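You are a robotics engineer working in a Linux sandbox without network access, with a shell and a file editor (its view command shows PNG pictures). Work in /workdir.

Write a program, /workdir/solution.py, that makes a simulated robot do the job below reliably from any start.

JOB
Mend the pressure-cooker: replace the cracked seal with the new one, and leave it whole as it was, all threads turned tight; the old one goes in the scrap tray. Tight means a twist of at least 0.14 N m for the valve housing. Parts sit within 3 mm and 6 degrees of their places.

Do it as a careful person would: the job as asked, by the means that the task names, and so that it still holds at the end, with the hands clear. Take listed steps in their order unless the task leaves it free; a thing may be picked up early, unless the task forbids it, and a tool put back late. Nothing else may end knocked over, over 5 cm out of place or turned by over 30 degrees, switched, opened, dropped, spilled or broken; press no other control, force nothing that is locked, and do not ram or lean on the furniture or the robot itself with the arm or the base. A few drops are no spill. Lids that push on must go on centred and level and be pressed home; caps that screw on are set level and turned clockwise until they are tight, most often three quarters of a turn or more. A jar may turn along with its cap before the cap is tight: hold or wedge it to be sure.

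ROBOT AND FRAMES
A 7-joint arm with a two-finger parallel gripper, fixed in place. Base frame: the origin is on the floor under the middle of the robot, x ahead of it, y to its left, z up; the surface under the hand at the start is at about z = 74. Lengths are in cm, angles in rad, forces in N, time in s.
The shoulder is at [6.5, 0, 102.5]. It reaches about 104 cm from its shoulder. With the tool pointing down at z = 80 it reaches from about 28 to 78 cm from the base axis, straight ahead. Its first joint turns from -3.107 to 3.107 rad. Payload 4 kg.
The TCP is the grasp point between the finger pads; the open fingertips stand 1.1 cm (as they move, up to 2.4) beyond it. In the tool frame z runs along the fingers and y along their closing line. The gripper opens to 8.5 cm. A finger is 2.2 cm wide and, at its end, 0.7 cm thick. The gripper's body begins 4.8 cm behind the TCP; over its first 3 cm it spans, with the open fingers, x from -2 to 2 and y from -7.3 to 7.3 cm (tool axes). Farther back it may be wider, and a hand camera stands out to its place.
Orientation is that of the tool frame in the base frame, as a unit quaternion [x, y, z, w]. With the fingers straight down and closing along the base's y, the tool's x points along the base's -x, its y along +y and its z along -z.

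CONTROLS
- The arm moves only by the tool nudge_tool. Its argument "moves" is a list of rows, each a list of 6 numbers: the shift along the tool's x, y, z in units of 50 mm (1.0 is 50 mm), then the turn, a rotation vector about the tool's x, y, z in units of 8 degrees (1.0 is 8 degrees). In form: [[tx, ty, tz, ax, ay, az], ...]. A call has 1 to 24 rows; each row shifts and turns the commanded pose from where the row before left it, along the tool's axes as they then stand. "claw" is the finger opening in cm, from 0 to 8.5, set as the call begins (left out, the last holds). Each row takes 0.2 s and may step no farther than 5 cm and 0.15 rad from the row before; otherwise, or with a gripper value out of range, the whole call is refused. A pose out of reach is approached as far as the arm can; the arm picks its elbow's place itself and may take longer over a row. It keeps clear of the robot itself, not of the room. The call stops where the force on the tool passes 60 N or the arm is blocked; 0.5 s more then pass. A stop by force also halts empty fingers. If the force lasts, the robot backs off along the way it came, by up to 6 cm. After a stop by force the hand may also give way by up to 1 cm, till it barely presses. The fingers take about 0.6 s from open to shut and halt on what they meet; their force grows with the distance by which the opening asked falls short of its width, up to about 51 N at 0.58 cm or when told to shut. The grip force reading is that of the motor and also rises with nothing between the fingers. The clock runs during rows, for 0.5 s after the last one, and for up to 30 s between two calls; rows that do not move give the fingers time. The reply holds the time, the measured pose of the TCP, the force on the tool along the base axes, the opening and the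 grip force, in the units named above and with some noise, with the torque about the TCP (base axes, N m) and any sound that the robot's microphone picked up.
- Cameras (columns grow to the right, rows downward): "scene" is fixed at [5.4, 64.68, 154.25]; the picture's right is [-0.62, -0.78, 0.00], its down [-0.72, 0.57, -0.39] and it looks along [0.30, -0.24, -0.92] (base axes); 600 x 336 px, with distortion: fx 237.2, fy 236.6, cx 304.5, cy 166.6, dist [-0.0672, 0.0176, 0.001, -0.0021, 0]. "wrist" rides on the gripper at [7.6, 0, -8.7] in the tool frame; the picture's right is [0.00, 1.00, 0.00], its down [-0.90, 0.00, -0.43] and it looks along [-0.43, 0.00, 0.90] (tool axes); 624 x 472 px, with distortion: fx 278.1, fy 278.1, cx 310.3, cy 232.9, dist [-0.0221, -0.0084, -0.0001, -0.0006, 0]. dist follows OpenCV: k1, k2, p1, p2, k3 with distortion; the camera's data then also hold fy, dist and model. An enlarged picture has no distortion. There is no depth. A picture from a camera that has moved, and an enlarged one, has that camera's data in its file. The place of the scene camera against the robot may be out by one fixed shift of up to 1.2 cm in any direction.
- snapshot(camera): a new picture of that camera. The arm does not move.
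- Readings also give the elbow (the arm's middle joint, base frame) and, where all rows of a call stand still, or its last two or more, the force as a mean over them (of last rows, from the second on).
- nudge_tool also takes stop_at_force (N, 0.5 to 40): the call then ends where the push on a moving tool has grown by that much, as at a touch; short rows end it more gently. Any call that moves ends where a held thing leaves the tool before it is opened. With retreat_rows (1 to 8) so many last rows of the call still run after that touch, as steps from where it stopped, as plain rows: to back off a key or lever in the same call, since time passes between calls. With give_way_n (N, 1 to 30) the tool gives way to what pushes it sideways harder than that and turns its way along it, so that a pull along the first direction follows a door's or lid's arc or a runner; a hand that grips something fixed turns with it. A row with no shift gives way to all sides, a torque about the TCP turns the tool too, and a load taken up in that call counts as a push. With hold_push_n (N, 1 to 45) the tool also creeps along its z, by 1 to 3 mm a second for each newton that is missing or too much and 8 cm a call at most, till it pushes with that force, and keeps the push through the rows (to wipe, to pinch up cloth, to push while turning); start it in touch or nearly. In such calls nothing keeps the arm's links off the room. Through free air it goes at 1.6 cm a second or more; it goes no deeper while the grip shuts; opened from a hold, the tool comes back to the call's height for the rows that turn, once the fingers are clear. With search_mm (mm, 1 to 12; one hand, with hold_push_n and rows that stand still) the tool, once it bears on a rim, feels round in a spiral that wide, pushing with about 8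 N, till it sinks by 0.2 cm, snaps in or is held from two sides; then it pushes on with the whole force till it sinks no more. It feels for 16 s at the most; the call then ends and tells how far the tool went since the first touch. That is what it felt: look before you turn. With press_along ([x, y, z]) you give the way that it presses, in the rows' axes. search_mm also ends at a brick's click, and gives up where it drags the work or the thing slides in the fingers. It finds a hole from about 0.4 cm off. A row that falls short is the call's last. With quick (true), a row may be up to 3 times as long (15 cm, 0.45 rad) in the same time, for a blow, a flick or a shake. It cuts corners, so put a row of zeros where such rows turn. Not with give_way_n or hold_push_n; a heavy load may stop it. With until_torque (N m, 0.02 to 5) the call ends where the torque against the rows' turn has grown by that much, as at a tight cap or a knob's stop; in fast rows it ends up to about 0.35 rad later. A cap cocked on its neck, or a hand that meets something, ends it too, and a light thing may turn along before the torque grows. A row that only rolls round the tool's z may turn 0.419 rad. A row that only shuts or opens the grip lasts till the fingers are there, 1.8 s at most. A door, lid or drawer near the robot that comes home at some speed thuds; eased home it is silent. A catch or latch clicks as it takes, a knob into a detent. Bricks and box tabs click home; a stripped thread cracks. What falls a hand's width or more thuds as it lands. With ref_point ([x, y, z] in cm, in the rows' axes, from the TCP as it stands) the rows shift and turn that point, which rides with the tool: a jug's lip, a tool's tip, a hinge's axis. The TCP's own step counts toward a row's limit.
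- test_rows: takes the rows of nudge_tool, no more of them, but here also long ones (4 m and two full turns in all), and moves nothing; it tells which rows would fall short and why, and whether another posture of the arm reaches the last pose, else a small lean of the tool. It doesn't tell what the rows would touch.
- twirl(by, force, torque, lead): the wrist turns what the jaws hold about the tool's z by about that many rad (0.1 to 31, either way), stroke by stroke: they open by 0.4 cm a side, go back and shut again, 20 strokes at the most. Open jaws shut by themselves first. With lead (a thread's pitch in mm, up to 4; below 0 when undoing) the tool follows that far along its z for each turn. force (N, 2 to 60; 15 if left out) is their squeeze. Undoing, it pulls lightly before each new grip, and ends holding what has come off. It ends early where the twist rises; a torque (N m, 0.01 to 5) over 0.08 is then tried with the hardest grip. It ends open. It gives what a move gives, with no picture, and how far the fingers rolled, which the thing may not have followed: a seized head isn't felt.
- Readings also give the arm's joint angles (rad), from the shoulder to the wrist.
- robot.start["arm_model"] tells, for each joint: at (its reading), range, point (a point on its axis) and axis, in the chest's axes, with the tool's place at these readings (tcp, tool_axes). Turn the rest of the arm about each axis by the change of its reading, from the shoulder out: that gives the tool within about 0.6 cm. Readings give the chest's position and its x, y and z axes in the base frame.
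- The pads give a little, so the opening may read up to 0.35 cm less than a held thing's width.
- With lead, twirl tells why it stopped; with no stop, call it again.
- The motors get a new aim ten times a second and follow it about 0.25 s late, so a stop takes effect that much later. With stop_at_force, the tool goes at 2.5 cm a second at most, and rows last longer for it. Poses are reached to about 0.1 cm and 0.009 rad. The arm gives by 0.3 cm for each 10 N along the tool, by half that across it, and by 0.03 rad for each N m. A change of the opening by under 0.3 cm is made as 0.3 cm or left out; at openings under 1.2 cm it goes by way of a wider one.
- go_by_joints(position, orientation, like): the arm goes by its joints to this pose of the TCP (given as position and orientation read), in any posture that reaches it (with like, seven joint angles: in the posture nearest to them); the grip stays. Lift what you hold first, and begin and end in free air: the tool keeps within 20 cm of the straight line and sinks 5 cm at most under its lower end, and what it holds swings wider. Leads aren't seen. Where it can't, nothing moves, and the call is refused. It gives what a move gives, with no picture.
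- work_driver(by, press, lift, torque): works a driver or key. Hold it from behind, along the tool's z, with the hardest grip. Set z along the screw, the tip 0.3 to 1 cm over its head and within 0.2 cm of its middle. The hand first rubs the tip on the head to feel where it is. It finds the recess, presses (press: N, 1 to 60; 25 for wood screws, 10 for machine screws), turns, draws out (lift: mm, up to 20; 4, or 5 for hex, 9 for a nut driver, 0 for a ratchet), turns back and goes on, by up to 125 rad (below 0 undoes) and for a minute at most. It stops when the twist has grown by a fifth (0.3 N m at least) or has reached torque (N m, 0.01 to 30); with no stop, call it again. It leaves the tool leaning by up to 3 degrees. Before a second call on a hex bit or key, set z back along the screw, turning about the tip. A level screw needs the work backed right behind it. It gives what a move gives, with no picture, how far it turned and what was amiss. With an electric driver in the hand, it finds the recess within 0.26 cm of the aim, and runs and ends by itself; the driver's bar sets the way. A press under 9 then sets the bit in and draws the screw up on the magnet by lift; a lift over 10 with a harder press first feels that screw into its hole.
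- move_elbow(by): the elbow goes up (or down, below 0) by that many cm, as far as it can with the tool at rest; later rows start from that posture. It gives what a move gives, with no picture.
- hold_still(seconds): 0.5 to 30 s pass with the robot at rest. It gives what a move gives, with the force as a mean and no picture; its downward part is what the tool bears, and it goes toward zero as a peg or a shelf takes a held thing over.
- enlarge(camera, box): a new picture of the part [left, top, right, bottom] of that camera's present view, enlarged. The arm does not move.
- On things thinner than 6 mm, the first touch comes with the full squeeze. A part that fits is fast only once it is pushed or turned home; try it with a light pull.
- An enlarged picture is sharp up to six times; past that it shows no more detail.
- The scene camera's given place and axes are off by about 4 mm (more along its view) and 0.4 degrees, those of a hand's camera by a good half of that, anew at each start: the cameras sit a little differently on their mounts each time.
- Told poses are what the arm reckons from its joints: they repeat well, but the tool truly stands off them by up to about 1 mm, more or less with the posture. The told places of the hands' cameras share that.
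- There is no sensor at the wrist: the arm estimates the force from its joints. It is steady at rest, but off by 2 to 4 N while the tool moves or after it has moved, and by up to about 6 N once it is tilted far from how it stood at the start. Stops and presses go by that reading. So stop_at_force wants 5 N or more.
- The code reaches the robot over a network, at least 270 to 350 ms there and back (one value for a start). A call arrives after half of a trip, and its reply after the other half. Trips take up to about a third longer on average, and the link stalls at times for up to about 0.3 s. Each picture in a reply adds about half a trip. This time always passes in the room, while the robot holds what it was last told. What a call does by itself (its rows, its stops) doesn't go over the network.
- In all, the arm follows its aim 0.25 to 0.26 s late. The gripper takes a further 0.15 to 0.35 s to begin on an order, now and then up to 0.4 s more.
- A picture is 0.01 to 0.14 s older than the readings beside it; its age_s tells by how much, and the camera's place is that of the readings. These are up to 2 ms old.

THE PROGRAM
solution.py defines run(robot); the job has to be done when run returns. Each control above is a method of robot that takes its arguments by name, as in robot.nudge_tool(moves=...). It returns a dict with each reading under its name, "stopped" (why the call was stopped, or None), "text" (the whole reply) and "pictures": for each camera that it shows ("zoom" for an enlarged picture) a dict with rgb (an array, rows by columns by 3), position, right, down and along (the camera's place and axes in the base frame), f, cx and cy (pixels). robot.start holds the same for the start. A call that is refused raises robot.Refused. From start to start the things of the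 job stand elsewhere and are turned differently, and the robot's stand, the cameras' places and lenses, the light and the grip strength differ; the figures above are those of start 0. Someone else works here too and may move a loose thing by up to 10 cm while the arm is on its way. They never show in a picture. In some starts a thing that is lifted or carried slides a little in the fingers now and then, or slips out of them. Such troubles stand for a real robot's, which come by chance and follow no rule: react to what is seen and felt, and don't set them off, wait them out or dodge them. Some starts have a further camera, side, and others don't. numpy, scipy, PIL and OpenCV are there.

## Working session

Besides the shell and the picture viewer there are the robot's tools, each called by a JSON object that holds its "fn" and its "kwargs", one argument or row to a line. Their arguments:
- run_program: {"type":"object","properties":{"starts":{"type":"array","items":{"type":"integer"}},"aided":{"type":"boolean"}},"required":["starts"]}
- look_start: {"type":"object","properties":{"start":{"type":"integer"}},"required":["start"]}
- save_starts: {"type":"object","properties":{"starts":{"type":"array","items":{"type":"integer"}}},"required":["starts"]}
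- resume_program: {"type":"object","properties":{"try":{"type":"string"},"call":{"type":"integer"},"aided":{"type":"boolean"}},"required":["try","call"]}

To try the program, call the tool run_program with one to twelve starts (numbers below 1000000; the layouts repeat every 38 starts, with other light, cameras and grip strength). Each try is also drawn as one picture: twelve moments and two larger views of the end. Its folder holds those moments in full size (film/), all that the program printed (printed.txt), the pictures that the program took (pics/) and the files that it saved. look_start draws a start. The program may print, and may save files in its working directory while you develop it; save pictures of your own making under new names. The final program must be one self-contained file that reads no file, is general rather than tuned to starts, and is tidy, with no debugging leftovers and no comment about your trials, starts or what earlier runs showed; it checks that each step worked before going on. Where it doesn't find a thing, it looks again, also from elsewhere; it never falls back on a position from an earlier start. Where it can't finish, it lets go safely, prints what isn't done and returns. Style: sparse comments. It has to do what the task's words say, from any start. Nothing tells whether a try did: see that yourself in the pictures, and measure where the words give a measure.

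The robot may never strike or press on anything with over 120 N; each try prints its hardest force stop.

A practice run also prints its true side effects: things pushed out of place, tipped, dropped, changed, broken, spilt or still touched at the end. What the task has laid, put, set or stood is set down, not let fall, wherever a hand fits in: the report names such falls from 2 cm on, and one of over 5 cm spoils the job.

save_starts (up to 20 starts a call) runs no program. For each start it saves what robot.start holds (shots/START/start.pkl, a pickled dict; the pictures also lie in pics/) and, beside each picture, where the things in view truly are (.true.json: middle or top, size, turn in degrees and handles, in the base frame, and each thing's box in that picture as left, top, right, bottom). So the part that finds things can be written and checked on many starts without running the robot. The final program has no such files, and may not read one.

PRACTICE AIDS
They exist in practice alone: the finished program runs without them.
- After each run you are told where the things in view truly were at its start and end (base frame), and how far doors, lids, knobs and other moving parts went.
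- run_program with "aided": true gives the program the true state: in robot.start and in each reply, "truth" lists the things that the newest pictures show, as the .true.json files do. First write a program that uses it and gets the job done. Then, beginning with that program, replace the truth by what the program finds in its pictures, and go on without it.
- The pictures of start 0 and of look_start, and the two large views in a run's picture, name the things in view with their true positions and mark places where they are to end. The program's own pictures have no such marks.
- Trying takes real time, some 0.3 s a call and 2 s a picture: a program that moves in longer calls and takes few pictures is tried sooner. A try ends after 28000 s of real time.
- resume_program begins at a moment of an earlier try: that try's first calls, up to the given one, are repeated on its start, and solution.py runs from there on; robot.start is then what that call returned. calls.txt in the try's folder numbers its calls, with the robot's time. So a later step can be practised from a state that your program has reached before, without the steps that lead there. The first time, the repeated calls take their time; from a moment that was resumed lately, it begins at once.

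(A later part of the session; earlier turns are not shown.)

View /workdir/dev/scenes0.png

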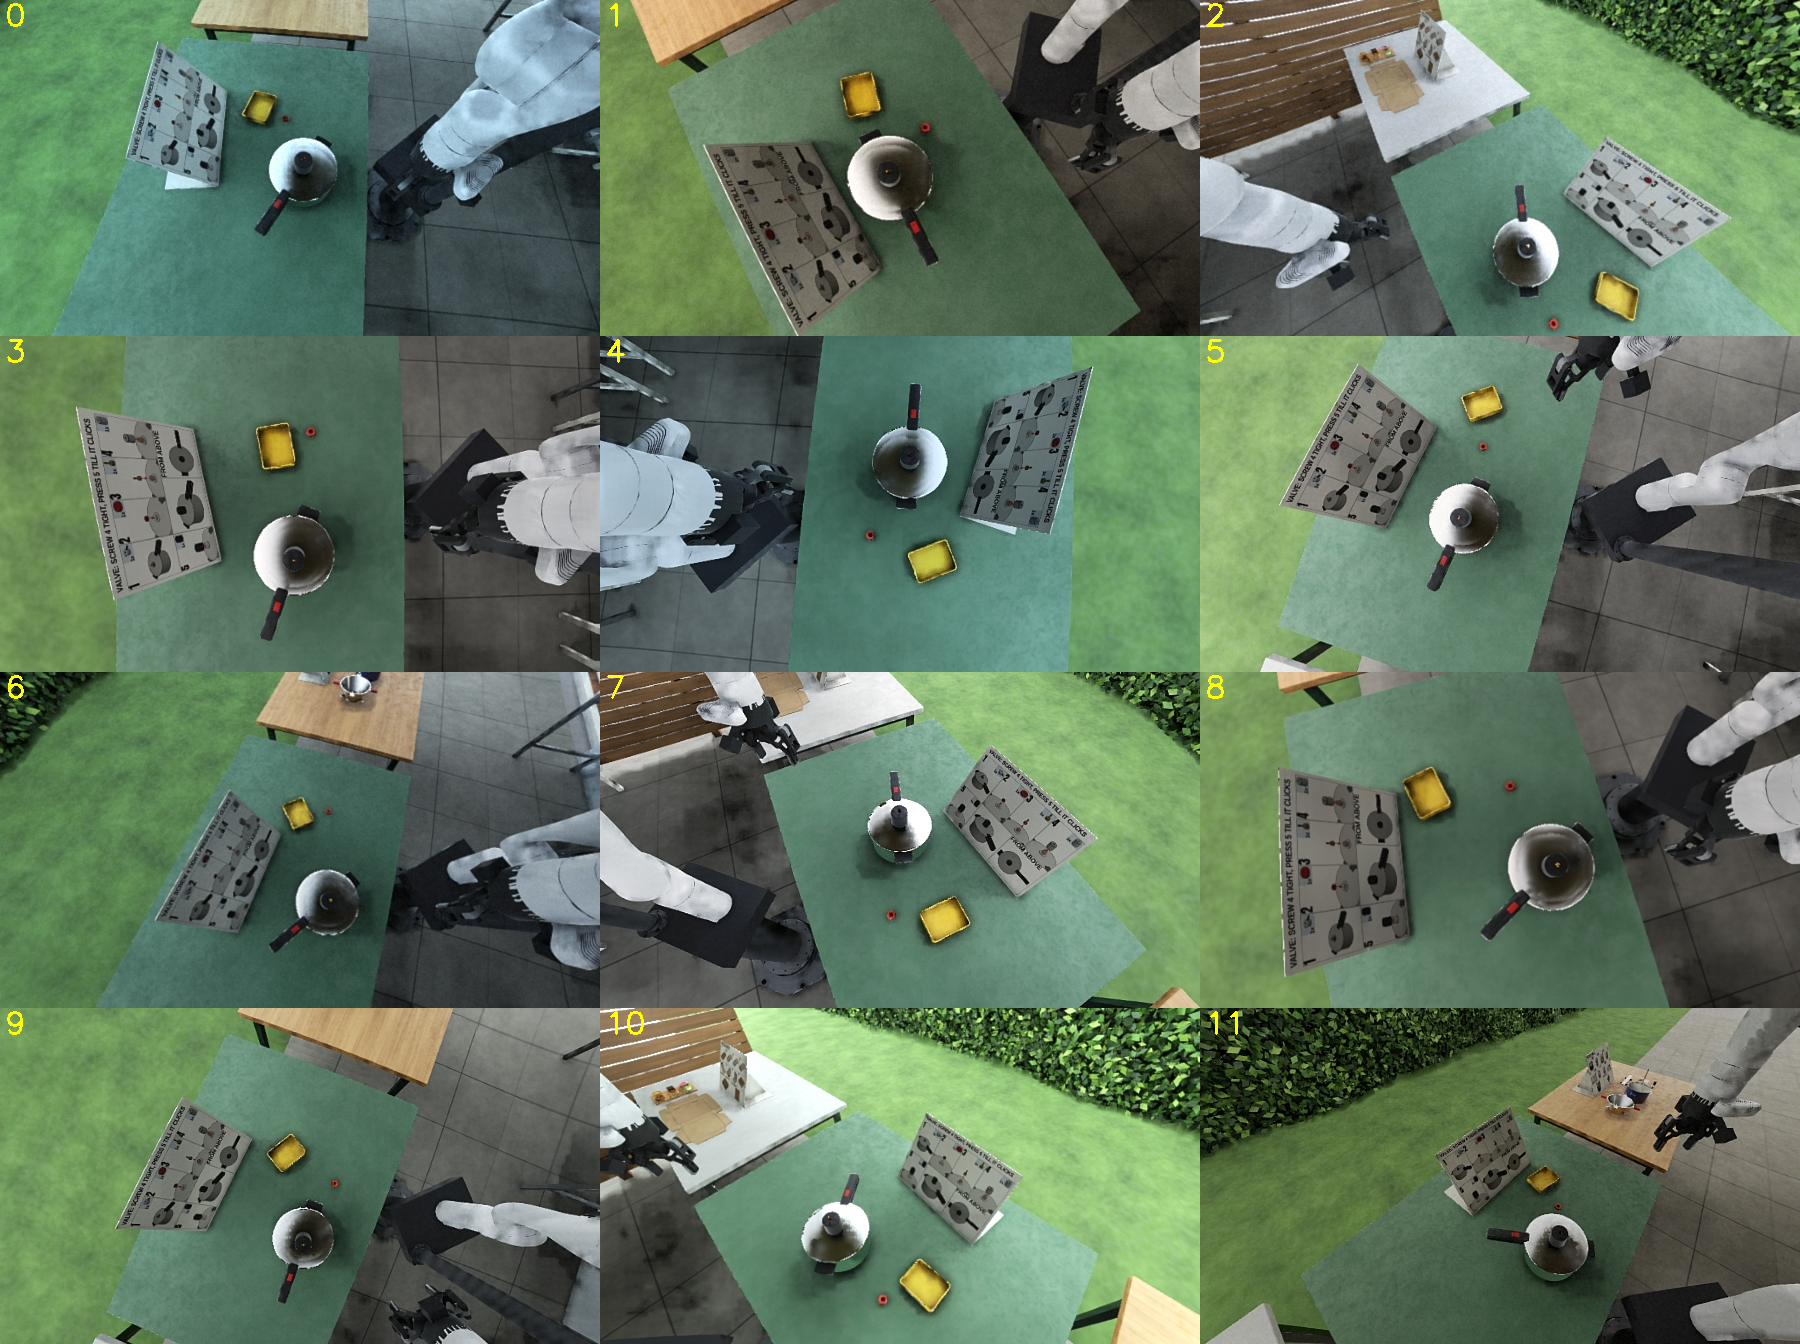

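View /workdir/dev/scenes24.png

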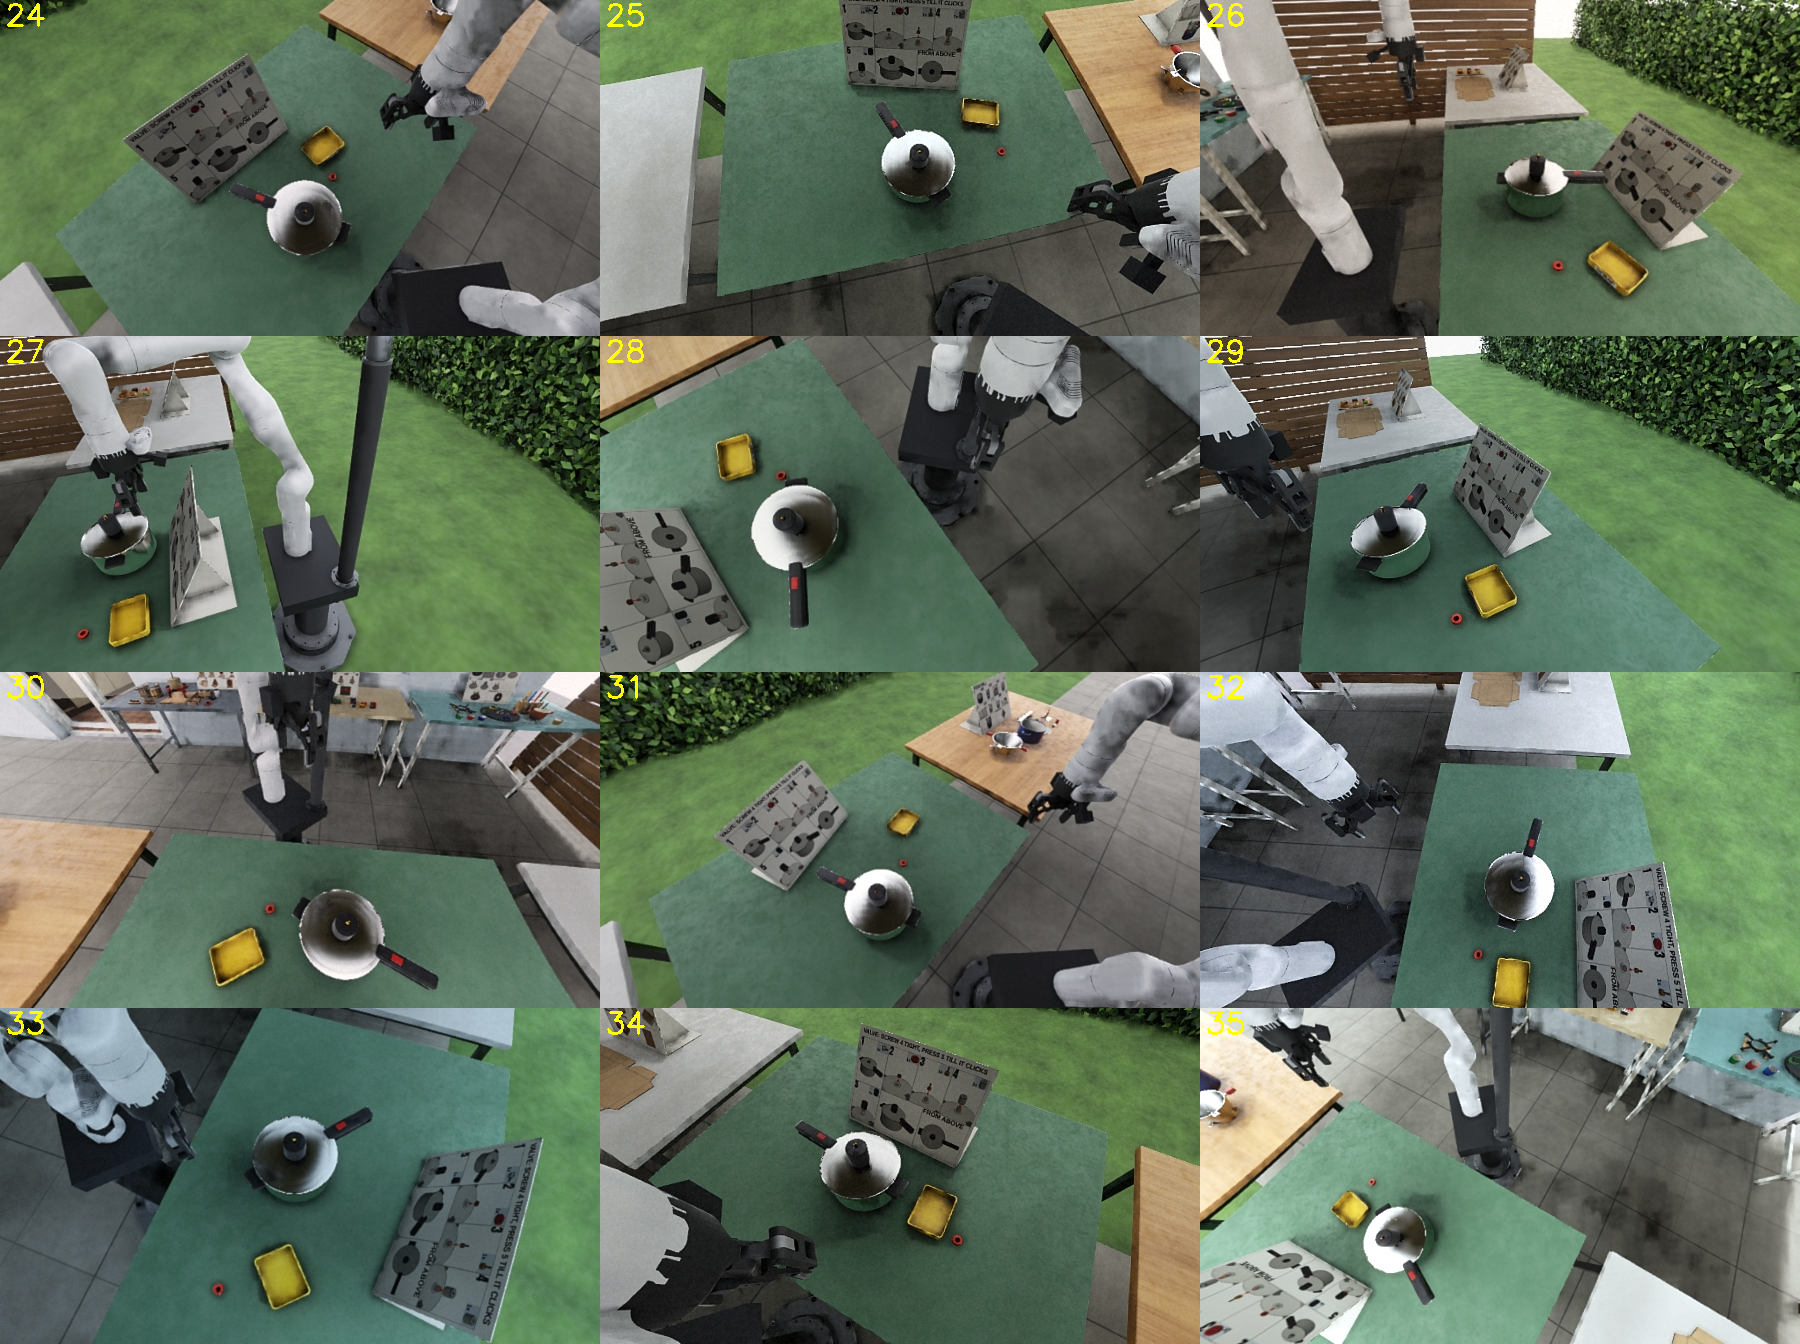

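```bash
cd /workdir; cat > solution.py <<'E'
def run(robot):
    r=robot.enlarge(camera='scene', box=[170,70,310,190])
    print(r['text']); print({k:v for k,v in r['pictures']['zoom'].items() if k!='rgb'}, r['pictures']['zoom']['rgb'].shape)
    r=robot.enlarge(camera='scene', box=[240,10,400,160])
    r=robot.enlarge(camera='scene', box=[245,15,325,95])
    r=robot.enlarge(camera='scene', box=[320,35,400,115])
    r=robot.enlarge(camera='scene', box=[245,80,325,160])
    r=robot.enlarge(camera='scene', box=[230,120,290,180])
    r=robot.enlarge(camera='scene', box=[330,205,390,255])
    print(r.keys())
    print([m for m in dir(robot) if not m.startswith('_')])
E
```

```text
(no output)
```

{"fn": "run_program", "kwargs": {
  "starts": [34],
  "aided": true
}}

```text
start 34: the program ran to its end; ended at 4 s after 7 calls; force stops 0; side effects: none; picture: runs/003_start34/film.png
truly, at the start (base frame, cm): pressure cooker middle [44.5, -45.2, 81.7], turned 39.0 degrees; new seal middle [15.7, -67.5, 74.4], turned 121.0 degrees; valve plunger middle [40.6, -48.3, 91.1], turned 39.0 degrees; steam hood middle [40.6, -48.3, 89.2], turned 39.0 degrees; cooker scrap top [25.1, -63.9, 74.4], turned 137.0 degrees
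truly, at the end (base frame, cm): pressure cooker middle [44.5, -45.2, 81.7], turned 39.0 degrees; new seal middle [15.7, -67.5, 74.4], turned 121.0 degrees; valve plunger middle [40.6, -48.3, 91.1], turned 39.0 degrees; steam hood middle [40.6, -48.3, 89.2], turned 39.0 degrees; cooker scrap top [25.1, -63.9, 74.4], turned 137.0 degrees
2.69 times; it has an f, cx and cy of its own
{'position': array([  5.62, -50.19, 138.31]), 'right': array([-0.2967, -0.955 ,  0.    ]), 'down': array([-0.8311,  0.2582, -0.4926]), 'along': array([ 0.4704, -0.1461, -0.8703]), 'f': 635.9, 'cx': 478.0, 'cy': 267.8, 'age_s': 0.027} (332, 600, 3)
dict_keys(['stopped', 'text', '6.43 times; it has an f, cx and cy of its own', 'truth', 'pictures'])
['Refused', 'start']
```

```bash
cd /workdir; ls -R runs/003_start34; cat runs/003_start34/calls.txt; cat runs/003_start34/printed.txt; cd runs/003_start34/pics; python3 -c "
import cv2,glob,numpy as np
fs=sorted(glob.glob('*zoom*.png'))
print([(f,cv2.imread(f).shape) for f in fs])
"
```

```text
runs/003_start34:
calls.txt
film
film.png
pics
printed.txt
solution.py

runs/003_start34/film:
00_0s.png
01_0s.png
02_0s.png
03_0s.png
04_0s.png
05_0s.png
06_4s.png
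07_4s.png
08_4s.png
09_4s.png
10_4s.png
11_4s.png

runs/003_start34/pics:
000_scene.json
000_scene.png
000_side.json
000_side.png
000_wrist.json
000_wrist.png
001_zoom.json
001_zoom.png
002_zoom.json
002_zoom.png
003_zoom.json
003_zoom.png
004_zoom.json
004_zoom.png
005_zoom.json
005_zoom.png
006_zoom.json
006_zoom.png
007_zoom.json
007_zoom.png
1 0.2 s enlarge
2 0.8 s enlarge
3 1.4 s enlarge
4 2.0 s enlarge
5 2.5 s enlarge
6 3.1 s enlarge
7 3.7 s enlarge
2.69 times; it has an f, cx and cy of its own
{'position': array([  5.62, -50.19, 138.31]), 'right': array([-0.2967, -0.955 ,  0.    ]), 'down': array([-0.8311,  0.2582, -0.4926]), 'along': array([ 0.4704, -0.1461, -0.8703]), 'f': 635.9, 'cx': 478.0, 'cy': 267.8, 'age_s': 0.027} (332, 600, 3)
dict_keys(['stopped', 'text', '6.43 times; it has an f, cx and cy of its own', 'truth', 'pictures'])
['Refused', 'start']
[('001_zoom.png', (332, 600, 3)), ('002_zoom.png', (332, 600, 3)), ('003_zoom.png', (332, 600, 3)), ('004_zoom.png', (332, 600, 3)), ('005_zoom.png', (332, 600, 3)), ('006_zoom.png', (332, 600, 3)), ('007_zoom.png', (332, 600, 3))]
```

```bash
cd /workdir/runs/003_start34/pics; python3 -c "
import cv2,glob,numpy as np
fs=sorted(glob.glob('*zoom*.png'))[1:]
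im=[cv2.resize(cv2.imread(f),None,fx=1.5,fy=1.5,interpolation=cv2.INTER_CUBIC) for f in fs]
cv2.imwrite('/workdir/dev/m.png',np.vstack([np.hstack(im[i:i+2]) for i in range(0,6,2)]))
"
```

```text
(no output)
```

View /workdir/dev/m.png

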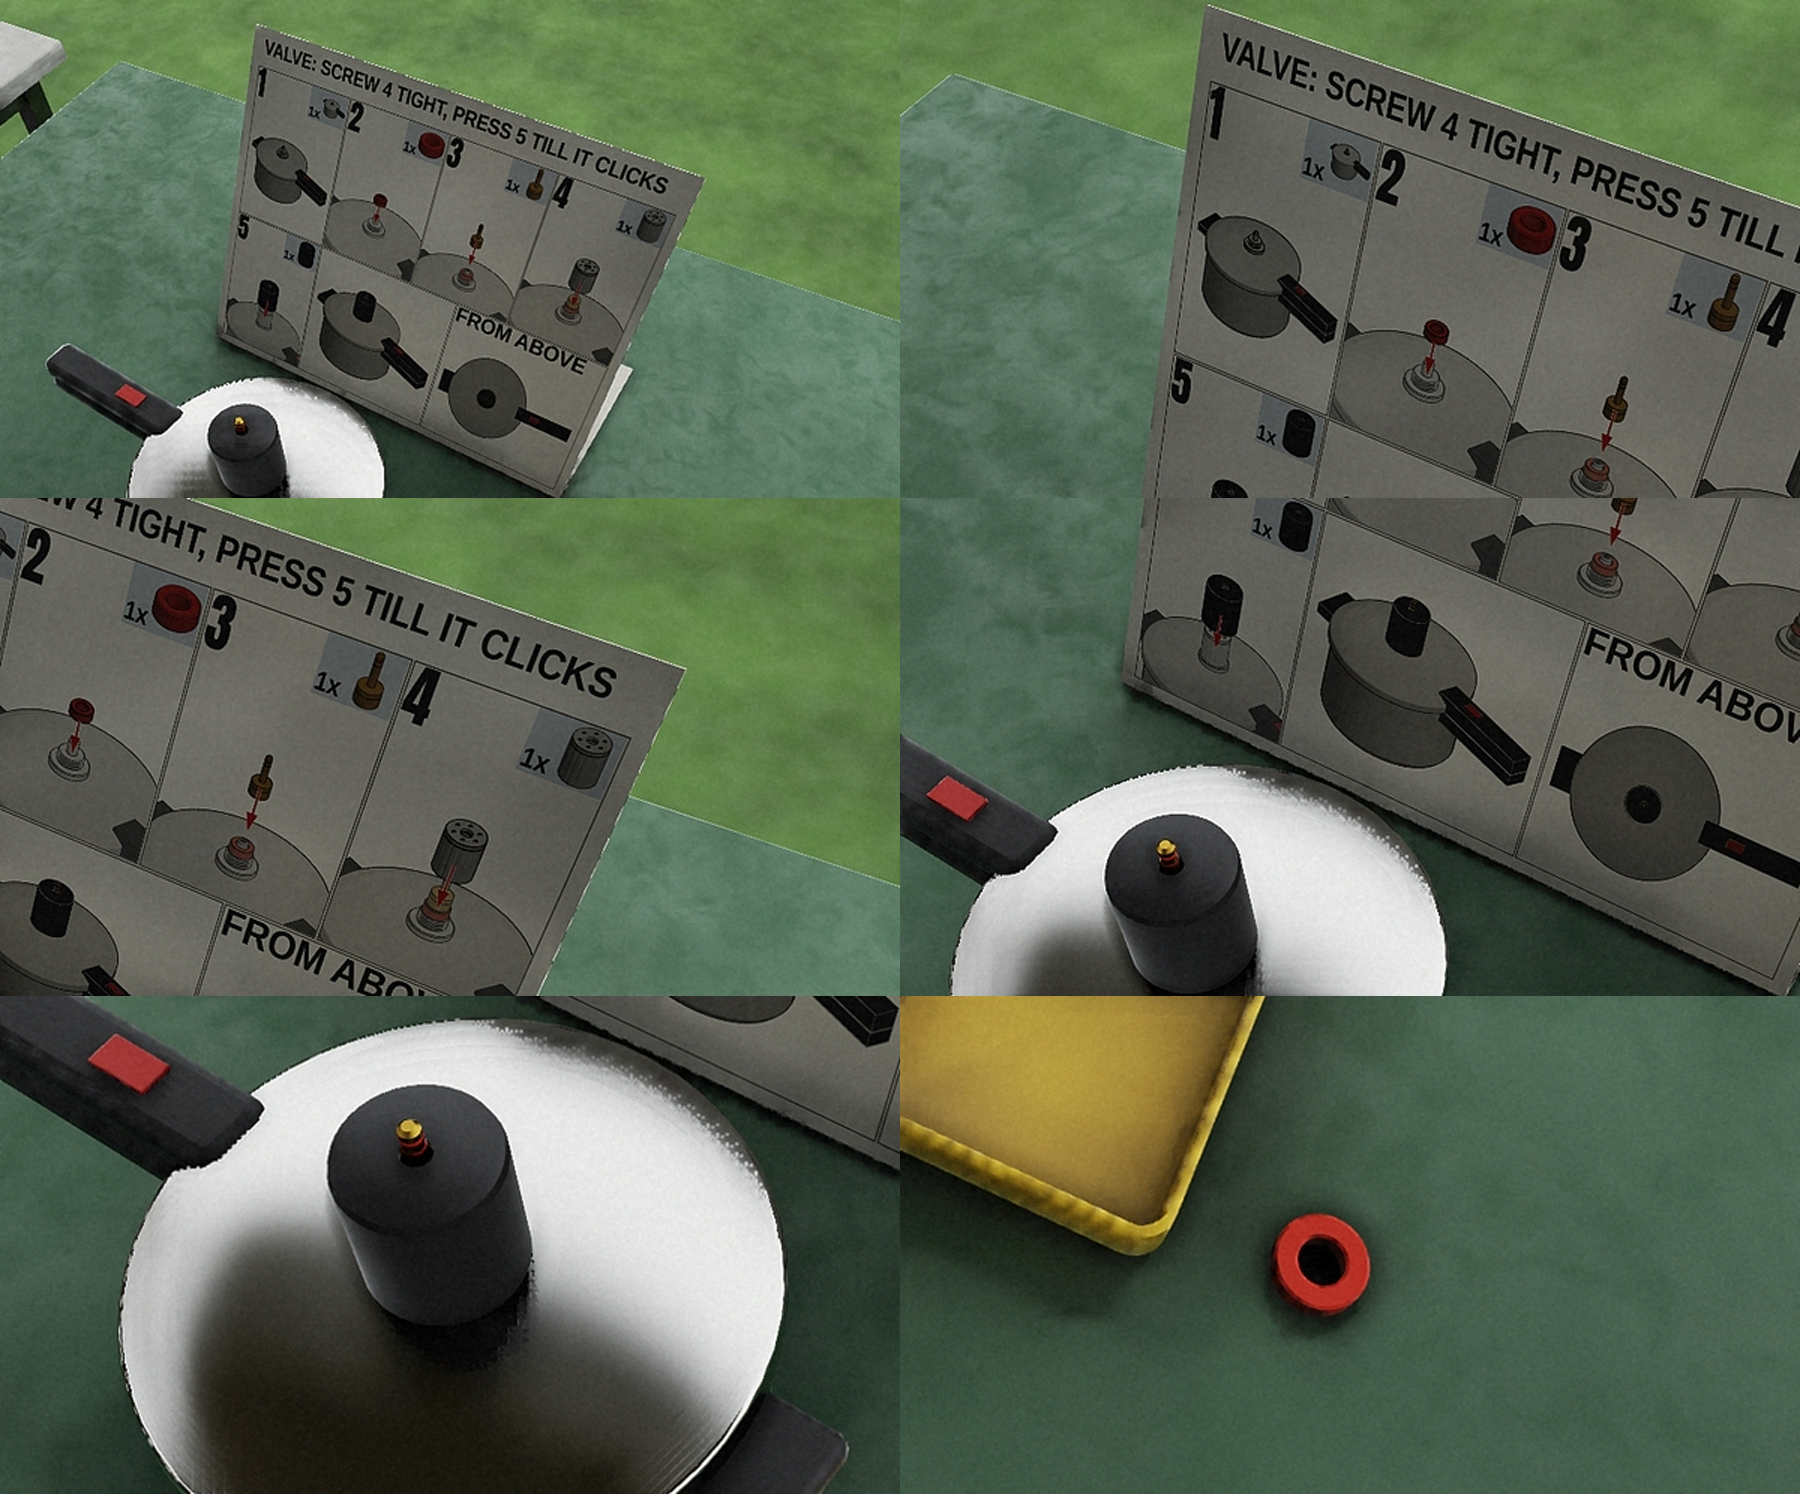

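```bash
cd /workdir
cat > dev/mk.sh <<'E'
#!/bin/bash
cd /workdir/dev; cat "$@" > /workdir/solution.py
E
chmod +x dev/mk.sh
cat > dev/lib0.py <<'E'
import numpy as np
from scipy.spatial.transform import Rotation as Rot
np.set_printoptions(precision=3, suppress=True, linewidth=160)
SH = np.array([6.5, 0, 102.5])
def down(yaw, lean=0.0, lean_dir=None):
    c, s = np.cos(yaw), np.sin(yaw)
    R = np.array([[c, s, 0], [s, -c, 0], [0, 0, -1.0]])
    if lean:
        ax = np.array([np.sin(lean_dir), -np.cos(lean_dir), 0])
        R = Rot.from_rotvec(ax * lean).as_matrix() @ R
    return R
def azim(p): return np.arctan2(p[1] - SH[1], p[0] - SH[0])
class Arm:
    def __init__(s, robot):
        s.r = robot; s.last = robot.start; s.truth = {}; s.note(robot.start)
    def note(s, r):
        if 'position' in r: s.last = r
        for t in r.get('truth', []) or []: s.truth[t['name']] = t
        return r
    @property
    def p(s): return np.array(s.last['position'], float)
    @property
    def R(s): return Rot.from_quat(s.last['orientation']).as_matrix()
    def rows(s, p1, R1, step=4.0, astep=0.14, p0=None, R0=None):
        p0 = s.p if p0 is None else p0; R0 = s.R if R0 is None else R0
        rv = Rot.from_matrix(R0.T @ R1).as_rotvec()
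        n = max(1, int(np.ceil(max(np.linalg.norm(p1 - p0) / step, np.linalg.norm(rv) / astep))))
        out = []; R = R0
        for i in range(n):
            out.append(list(R.T @ (p1 - p0) / n / 5) + list(rv / n / np.radians(8)))
            R = R @ Rot.from_rotvec(rv / n).as_matrix()
        return [[float(v) for v in r] for r in out]
    def nudge(s, rows, tag='', **k):
        r = s.note(s.r.nudge_tool(moves=rows, **k)); s.show(r, tag); return r
    def show(s, r, tag=''):
        std = ('clock','position','orientation','wrist_force','ft_torque','finger_gap','grasp_force','joint angles','elbow','chest position','chest axes')
        extra = [l for l in r['text'].split('\n') if not l.startswith(std)]
        print(f"[{tag}] t={r.get('clock')} p={r.get('position')} z={s.R[:,2]} F={r.get('wrist_force')} T={r.get('ft_torque')} gap={r.get('finger_gap')} g={r.get('grasp_force')} j={r.get('joint angles')} stop={r['stopped']} {extra} pics={list(r.get('pictures',{}))}")
    def go(s, p1, R1=None, step=4.0, tag='go', **k):
        p1 = np.array(p1, float); R1 = s.R if R1 is None else R1
        rows = s.rows(p1, R1, step)
        for i in range(0, len(rows), 24):
            r = s.nudge(rows[i:i + 24], tag, **k)
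            if r['stopped']: break
        print('    err', s.p - p1, Rot.from_matrix(s.R @ R1.T).as_rotvec())
        return r
    def grip(s, w, tag='grip'): return s.nudge([[0] * 6], tag, claw=w)
    def snap(s, cam='wrist'): return s.note(s.r.snapshot(camera=cam))['pictures'][cam]
    def zoom_at(s, P, cam='wrist', half=55, pic=None):
        pic = pic or s.snap(cam)
        d = np.array(P) - pic['position']
        u = pic['cx'] + pic['f'] * (d @ pic['right']) / (d @ pic['along']); v = pic['cy'] + pic['f'] * (d @ pic['down']) / (d @ pic['along'])
        h = half * pic['rgb'].shape[0] / pic['rgb'].shape[1]
        return s.note(s.r.enlarge(camera=cam, box=[int(u - half), int(v - h), int(u + half), int(v + h)]))['pictures']['zoom']
    def tr(s):
        for t in s.truth.values(): print('   T', {k: v for k, v in t.items() if k != 'box'})
E
cat > dev/e1.py <<'E'
def run(robot):
    a = Arm(robot)
    H = np.array(a.truth['steam hood']['centre']); yaw = azim(H)
    a.go(a.p, down(np.pi/2+0.3))
    a.go([H[0], H[1], 99], down(yaw))
    a.go([H[0], H[1], 99], down(yaw))
    a.zoom_at([H[0], H[1], 91], half=80)
    a.go([H[0], H[1], 90.2], down(yaw), step=2)
    a.zoom_at([H[0], H[1], 91], half=120)
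    a.grip(0)
    a.zoom_at([H[0], H[1], 91], half=120)
    for i in range(8):
        a.nudge([[0, 0, -0.04, 0, 0, 0], [0]*6, [0]*6], 'pull')
    a.go([H[0], H[1], 99], down(yaw), step=1)
    a.zoom_at([H[0], H[1], 93], half=120)
    a.snap('scene'); a.tr()
E
dev/mk.sh lib0.py e1.py
```

```text
(no output)
```

{"fn": "run_program", "kwargs": {
  "starts": [0],
  "aided": true
}}

```text
start 0: the program ran to its end; ended at 28 s after 23 calls; force stops 0; side effects: cooker hood is still touched; picture: runs/004_start0/film.png
truly, at the start (base frame, cm): pressure cooker middle [25.6, 52.1, 81.7], turned 109.0 degrees; new seal middle [51.8, 37.3, 74.4], turned 127.0 degrees; valve plunger middle [27.3, 47.4, 91.1], turned 109.0 degrees; steam hood middle [27.3, 47.4, 89.2], turned 109.0 degrees; cooker scrap top [61.9, 42.1, 74.4], turned -57.0 degrees
truly, at the end (base frame, cm): pressure cooker middle [25.6, 52.1, 81.7], turned 109.0 degrees; new seal middle [51.8, 37.3, 74.4], turned 127.0 degrees; valve housing middle [27.3, 47.4, 89.1], turned 109.0 degrees; steam hood middle [27.3, 47.3, 98.0], turned 109.0 degrees; cooker scrap top [61.9, 42.1, 74.4], turned -57.0 degrees; scrap tray middle [61.9, 42.1, 75.3], turned -57.0 degrees
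pull] t=19.6 p=[27.31, 47.38, 91.16] z=[ 0.003 -0.001 -1.   ] F=[0.7, 1.2, -0.1] T=[-0.15, 0.22, 0.0] gap=5.32 g=50.2 j=[1.333, 0.62, 0.311, 1.456, -0.197, 1.096, 0.171] stop=None ['mean force: [0.7, 1.06, -0.02]', "joints allow a turn about the tool's z of: [3.84, -3.84]"] pics=[]
[pull] t=21.0 p=[27.31, 47.39, 91.41] z=[ 0.003 -0.001 -1.   ] F=[1.0, 1.0, -0.1] T=[0.01, 0.23, -0.25] gap=5.32 g=50.2 j=[1.333, 0.618, 0.311, 1.454, -0.197, 1.101, 0.169] stop=None ['mean force: [0.9, 0.98, -0.13]', "joints allow a turn about the tool's z of: [3.84, -3.84]"] pics=[]
[pull] t=22.4 p=[27.3, 47.38, 91.61] z=[ 0.003 -0.001 -1.   ] F=[1.2, 0.6, -0.9] T=[0.13, 0.1, -0.21] gap=5.32 g=50.8 j=[1.333, 0.616, 0.312, 1.45, -0.195, 1.107, 0.169] stop=None ['mean force: [1.12, 0.63, -0.93]', "joints allow a turn about the tool's z of: [3.84, -3.84]"] pics=[]
[pull] t=23.8 p=[27.29, 47.38, 91.78] z=[ 0.003 -0.001 -1.   ] F=[1.4, 0.6, -0.8] T=[-0.02, 0.22, -0.01] gap=5.32 g=50.6 j=[1.333, 0.613, 0.312, 1.447, -0.194, 1.11, 0.168] stop=None ['mean force: [1.31, 0.57, -0.8]', "joints allow a turn about the tool's z of: [3.84, -3.84]"] pics=[]
[go] t=26.2 p=[27.32, 47.33, 99.02] z=[ 0.003 -0.001 -1.   ] F=[-0.9, 1.4, -1.7] T=[-0.15, 0.05, 0.11] gap=5.32 g=50.3 j=[1.344, 0.548, 0.337, 1.316, -0.176, 1.306, 0.15] stop=None ["joints allow a turn about the tool's z of: [3.84, -3.84]"] pics=[]
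    err [ 0.02 -0.07  0.02] [-0.001 -0.003  0.   ]
   T {'name': 'pressure cooker', 'centre': [25.6, 52.1, 81.7], 'size': [37.0, 21.4, 15.5], 'yaw': 109.0, 'tilt': 0, 'foot_top_z': [74.0, 89.5]}
   T {'name': 'new seal', 'centre': [51.8, 37.3, 74.4], 'size': [2.6, 2.5, 0.9], 'yaw': 127.0, 'tilt': 0, 'foot_top_z': [74.0, 74.9]}
   T {'name': 'valve plunger', 'centre': [27.3, 47.4, 91.1], 'size': [2.2, 2.2, 4.1], 'yaw': 109.0, 'tilt': 0, 'foot_top_z': [89.0, 93.1]}
   T {'name': 'steam hood', 'centre': [27.3, 47.3, 98.0], 'size': [5.4, 5.2, 5.3], 'yaw': 109.0, 'tilt': 0, 'foot_top_z': [95.3, 100.6]}
   T {'name': 'cooker scrap', 'top': [61.9, 42.1, 74.4], 'size': [12.4, 9.4], 'yaw': -57.0}
   T {'name': 'scrap tray', 'centre': [61.9, 42.1, 75.3], 'size': [13.0, 10.0, 2.6], 'yaw': -57.0, 'tilt': 0, 'foot_top_z': [74.0, 76.6]}
   T {'name': 'valve housing', 'centre': [27.3, 47.4, 89.1], 'size': [4.0, 4.0, 4.0], 'yaw': 109.0, 'tilt': 0, 'foot_top_z': [87.1, 91.1]}
   T {'name': 'leaflet', 'centre': [66.4, 68.2, 87.3], 'size': [42.0, 19.3, 26.5], 'yaw': -35.0, 'tilt': 0, 'foot_top_z': [74.0, 100.5]}
```

```bash
cd /workdir; cut -c1-330 runs/004_start0/printed.txt | head -24; ls runs/004_start0/pics; cat > dev/mont.py <<'E'
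import cv2,glob,sys,numpy as np,os
def mont(fs,out='/workdir/dev/m.png',cols=3,w=600):
    ims=[]
    for f in fs:
        im=cv2.imread(f) if isinstance(f,str) else f
        im=cv2.resize(im,(w,int(im.shape[0]*w/im.shape[1])),interpolation=cv2.INTER_AREA if im.shape[1]>w else cv2.INTER_CUBIC)
        if isinstance(f,str): cv2.putText(im,os.path.basename(f)[:-4],(4,16),0,0.55,(0,255,255),1)
        ims.append(im)
    h=max(i.shape[0] for i in ims)
    ims=[np.pad(i,((0,h-i.shape[0]),(0,0),(0,0))) for i in ims]
    while len(ims)%cols: ims.append(np.zeros_like(ims[0]))
    cv2.imwrite(out,np.vstack([np.hstack(ims[i:i+cols]) for i in range(0,len(ims),cols)]))
if __name__=='__main__':
    cols=int(sys.argv[1]); w=int(sys.argv[2]); mont(sys.argv[3:],cols=cols,w=w)
E
python3 dev/mont.py 3 560 $(ls runs/004_start0/pics/*.png | tail -n +3)
```

```text
[go] t=2.7 p=[4.5, 37.33, 107.25] z=[ 0.003  0.    -1.   ] F=[1.5, 1.0, -2.4] T=[-0.1, 0.47, 0.01] gap=8.51 g=0.1 j=[1.665, 0.152, 0.066, 1.606, -0.007, 1.384, 0.272] stop=None ["joints allow a turn about the tool's z of: [3.316, -2.793]"] pics=[]
    err [ 0.01 -0.03  0.  ] [ 0.    -0.003 -0.002]
[go] t=5.1 p=[27.3, 47.43, 98.9] z=[-0.003  0.001 -1.   ] F=[0.7, 0.3, -1.1] T=[-0.02, 0.23, 0.25] gap=8.51 g=0.0 j=[1.346, 0.553, 0.346, 1.314, -0.188, 1.306, 0.159] stop=None ["joints allow a turn about the tool's z of: [3.84, -3.665]"] pics=[]
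    err [ 0.    0.03 -0.1 ] [0.001 0.003 0.   ]
[go] t=6.1 p=[27.27, 47.44, 99.03] z=[-0.001  0.002 -1.   ] F=[1.2, 0.3, -1.3] T=[0.05, 0.18, 0.13] gap=8.51 g=0.0 j=[1.347, 0.55, 0.346, 1.314, -0.187, 1.307, 0.159] stop=None ["joints allow a turn about the tool's z of: [3.84, -3.665]"] pics=[]
    err [-0.03  0.04  0.03] [0.002 0.001 0.002]
[go] t=8.8 p=[27.3, 47.38, 90.21] z=[-0.001  0.002 -1.   ] F=[0.6, 0.4, -0.5] T=[0.08, 0.1, 0.1] gap=8.51 g=0.1 j=[1.33, 0.632, 0.307, 1.471, -0.208, 1.07, 0.182] stop=None ["joints allow a turn about the tool's z of: [3.84, -3.84]"] pics=[]
    err [ 0.   -0.02  0.01] [0.002 0.001 0.002]
[grip] t=11.8 p=[27.3, 47.38, 90.2] z=[ 0.003 -0.001 -1.   ] F=[0.9, 0.4, -0.1] T=[-0.02, 0.21, 0.21] gap=5.32 g=50.4 j=[1.333, 0.632, 0.311, 1.471, -0.202, 1.07, 0.175] stop=None ['mean force: [0.77, 0.37, -0.1]', "joints allow a turn about the tool's z of: [3.84, -3.84]"] pics=[]
[pull] t=14.0 p=[27.3, 47.38, 90.21] z=[ 0.003 -0.001 -1.   ] F=[1.2, 1.2, -5.5] T=[-0.02, 0.19, 0.21] gap=5.32 g=50.6 j=[1.333, 0.632, 0.311, 1.471, -0.202, 1.07, 0.175] stop=None ['mean force: [1.27, 1.22, -4.58]', "joints allow a turn about the tool's z of: [3.84, -3.84]"] pics=[]
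[pull] t=15.4 p=[27.3, 47.38, 90.21] z=[ 0.003 -0.001 -1.   ] F=[1.1, 1.2, -11.3] T=[0.01, 0.15, 0.21] gap=5.32 g=50.3 j=[1.333, 0.632, 0.309, 1.471, -0.202, 1.07, 0.175] stop=None ['mean force: [1.35, 1.39, -10.51]', "joints allow a turn about the tool's z of: [3.84, -3.84]"] pics=[]
[pull] t=16.8 p=[27.3, 47.38, 90.2] z=[ 0.004 -0.002 -1.   ] F=[1.0, 1.4, -15.6] T=[0.04, 0.12, 0.17] gap=5.32 g=50.2 j=[1.335, 0.632, 0.311, 1.471, -0.202, 1.07, 0.173] stop=None ['mean force: [1.24, 1.49, -15.57]', "joints allow a turn about the tool's z of: [3.84, -3.84]"] pics=[]
[pull] t=18.2 p=[27.31, 47.4, 91.02] z=[ 0.004  0.001 -1.   ] F=[1.1, 0.9, 0.2] T=[-0.23, 0.32, -0.1] gap=5.32 g=49.7 j=[1.333, 0.621, 0.311, 1.459, -0.199, 1.091, 0.171] stop=None ['mean force: [1.0, 0.68, 0.08]', "joints allow a turn about the tool's z of: [3.84, -3.84]", 'heard: pop'] pics=[]
[pull] t=19.6 p=[27.31, 47.38, 91.16] z=[ 0.003 -0.001 -1.   ] F=[0.7, 1.2, -0.1] T=[-0.15, 0.22, 0.0] gap=5.32 g=50.2 j=[1.333, 0.62, 0.311, 1.456, -0.197, 1.096, 0.171] stop=None ['mean force: [0.7, 1.06, -0.02]', "joints allow a turn about the tool's z of: [3.84, -3.84]"] pics=[]
[pull] t=21.0 p=[27.31, 47.39, 91.41] z=[ 0.003 -0.001 -1.   ] F=[1.0, 1.0, -0.1] T=[0.01, 0.23, -0.25] gap=5.32 g=50.2 j=[1.333, 0.618, 0.311, 1.454, -0.197, 1.101, 0.169] stop=None ['mean force: [0.9, 0.98, -0.13]', "joints allow a turn about the tool's z of: [3.84, -3.84]"] pics=[]
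[pull] t=22.4 p=[27.3, 47.38, 91.61] z=[ 0.003 -0.001 -1.   ] F=[1.2, 0.6, -0.9] T=[0.13, 0.1, -0.21] gap=5.32 g=50.8 j=[1.333, 0.616, 0.312, 1.45, -0.195, 1.107, 0.169] stop=None ['mean force: [1.12, 0.63, -0.93]', "joints allow a turn about the tool's z of: [3.84, -3.84]"] pics=[]
[pull] t=23.8 p=[27.29, 47.38, 91.78] z=[ 0.003 -0.001 -1.   ] F=[1.4, 0.6, -0.8] T=[-0.02, 0.22, -0.01] gap=5.32 g=50.6 j=[1.333, 0.613, 0.312, 1.447, -0.194, 1.11, 0.168] stop=None ['mean force: [1.31, 0.57, -0.8]', "joints allow a turn about the tool's z of: [3.84, -3.84]"] pics=[]
[go] t=26.2 p=[27.32, 47.33, 99.02] z=[ 0.003 -0.001 -1.   ] F=[-0.9, 1.4, -1.7] T=[-0.15, 0.05, 0.11] gap=5.32 g=50.3 j=[1.344, 0.548, 0.337, 1.316, -0.176, 1.306, 0.15] stop=None ["joints allow a turn about the tool's z of: [3.84, -3.84]"] pics=[]
    err [ 0.02 -0.07  0.02] [-0.001 -0.003  0.   ]
   T {'name': 'pressure cooker', 'centre': [25.6, 52.1, 81.7], 'size': [37.0, 21.4, 15.5], 'yaw': 109.0, 'tilt': 0, 'foot_top_z': [74.0, 89.5]}
   T {'name': 'new seal', 'centre': [51.8, 37.3, 74.4], 'size': [2.6, 2.5, 0.9], 'yaw': 127.0, 'tilt': 0, 'foot_top_z': [74.0, 74.9]}
   T {'name': 'valve plunger', 'centre': [27.3, 47.4, 91.1], 'size': [2.2, 2.2, 4.1], 'yaw': 109.0, 'tilt': 0, 'foot_top_z': [89.0, 93.1]}
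   T {'name': 'steam hood', 'centre': [27.3, 47.3, 98.0], 'size': [5.4, 5.2, 5.3], 'yaw': 109.0, 'tilt': 0, 'foot_top_z': [95.3, 100.6]}
   T {'name': 'cooker scrap', 'top': [61.9, 42.1, 74.4], 'size': [12.4, 9.4], 'yaw': -57.0}
000_scene.json
000_scene.png
000_wrist.json
000_wrist.png
005_wrist.json
005_wrist.png
006_zoom.json
006_zoom.png
008_wrist.json
008_wrist.png
009_zoom.json
009_zoom.png
012_wrist.json
012_wrist.png
013_zoom.json
013_zoom.png
025_wrist.json
025_wrist.png
026_zoom.json
026_zoom.png
027_scene.json
027_scene.png
```

View /workdir/dev/m.png

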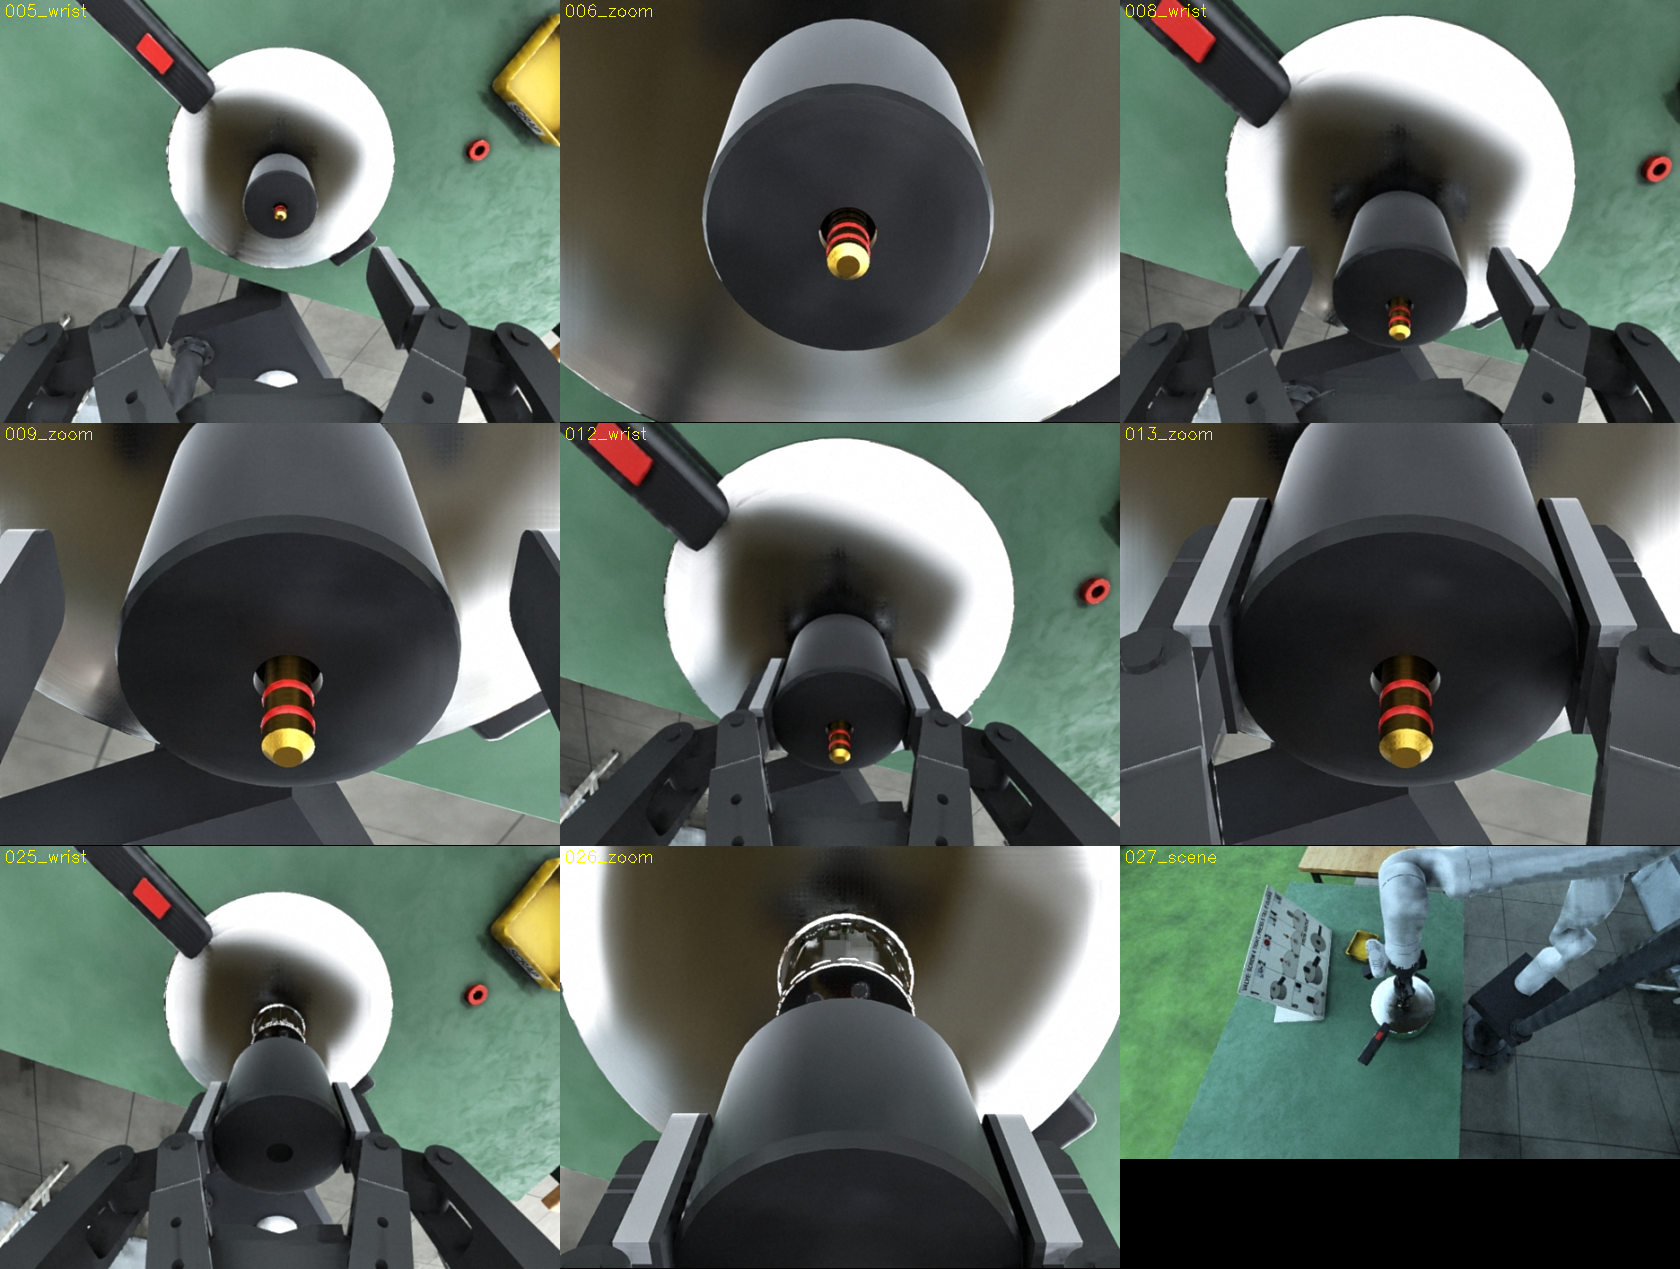

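```bash
cd /workdir; cat > dev/util.py <<'E'
import pickle, json, glob, numpy as np, cv2
def load(s):
    d=pickle.load(open(f'/workdir/shots/{s}/start.pkl','rb')); th={}
    for f in glob.glob(f'/workdir/shots/{s}/pics/*.true.json'):
        for t in json.load(open(f))['things']: th[t['name']]=t
    return d,th
def loadpic(f):
    f=f.replace('.png','').replace('.json','')
    p=json.load(open(f+'.json'))
    for k in ('position','right','down','along'): p[k]=np.array(p[k],float)
    p['rgb']=cv2.imread(f+'.png')[:,:,::-1].copy(); return p
def project(pic,P):
    d=np.asarray(P,float)-pic['position']; z=d@pic['along']; z=np.maximum(z,1e-3)
    x=d@pic['right']/z; y=d@pic['down']/z
    if 'dist' in pic:
        k1,k2,p1,p2,k3=pic['dist']; r2=np.minimum(x*x+y*y,4); s=1+r2*(k1+r2*(k2+r2*k3))
        x,y=x*s+2*p1*x*y+p2*(r2+2*x*x), y*s+p1*(r2+2*y*y)+2*p2*x*y
    return np.stack([pic['cx']+pic['f']*x,pic['cy']+pic.get('fy',pic['f'])*y],-1)
E
cat > dev/maps.py <<'E'
from util import *
ims=[]
for s in range(38):
    d,th=load(s); pic=d['pictures']['scene']
    H=np.array(th['steam hood']['centre'])
    a=np.arctan2(H[1],H[0]-6.5)
    u,v=np.meshgrid(np.arange(-75,75,0.5),np.arange(115,-5,-0.5))
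    X=6.5+v*np.cos(a)+u*np.sin(a); Y=v*np.sin(a)-u*np.cos(a)
    uv=project(pic,np.stack([X,Y,0*X+74],-1)).astype(np.float32)
    im=cv2.remap(pic['rgb'],uv[...,0],uv[...,1],cv2.INTER_LINEAR)
    cv2.circle(im,(150,230),140,(255,0,255),1); cv2.circle(im,(150,230),70,(255,0,255),1)
    r=np.hypot(H[1],H[0]-6.5); cv2.circle(im,(150,int(230-2*r)),21,(0,255,255),1)
    cv2.putText(im,str(s),(5,25),0,0.8,(255,255,0),2); ims.append(im)
while len(ims)<42: ims.append(0*ims[0])
cv2.imwrite('m.png',np.vstack([np.hstack(ims[i:i+6]) for i in range(0,42,6)])[:,:,::-1])
E
cd dev; python3 maps.py
```

```text
(no output)
```

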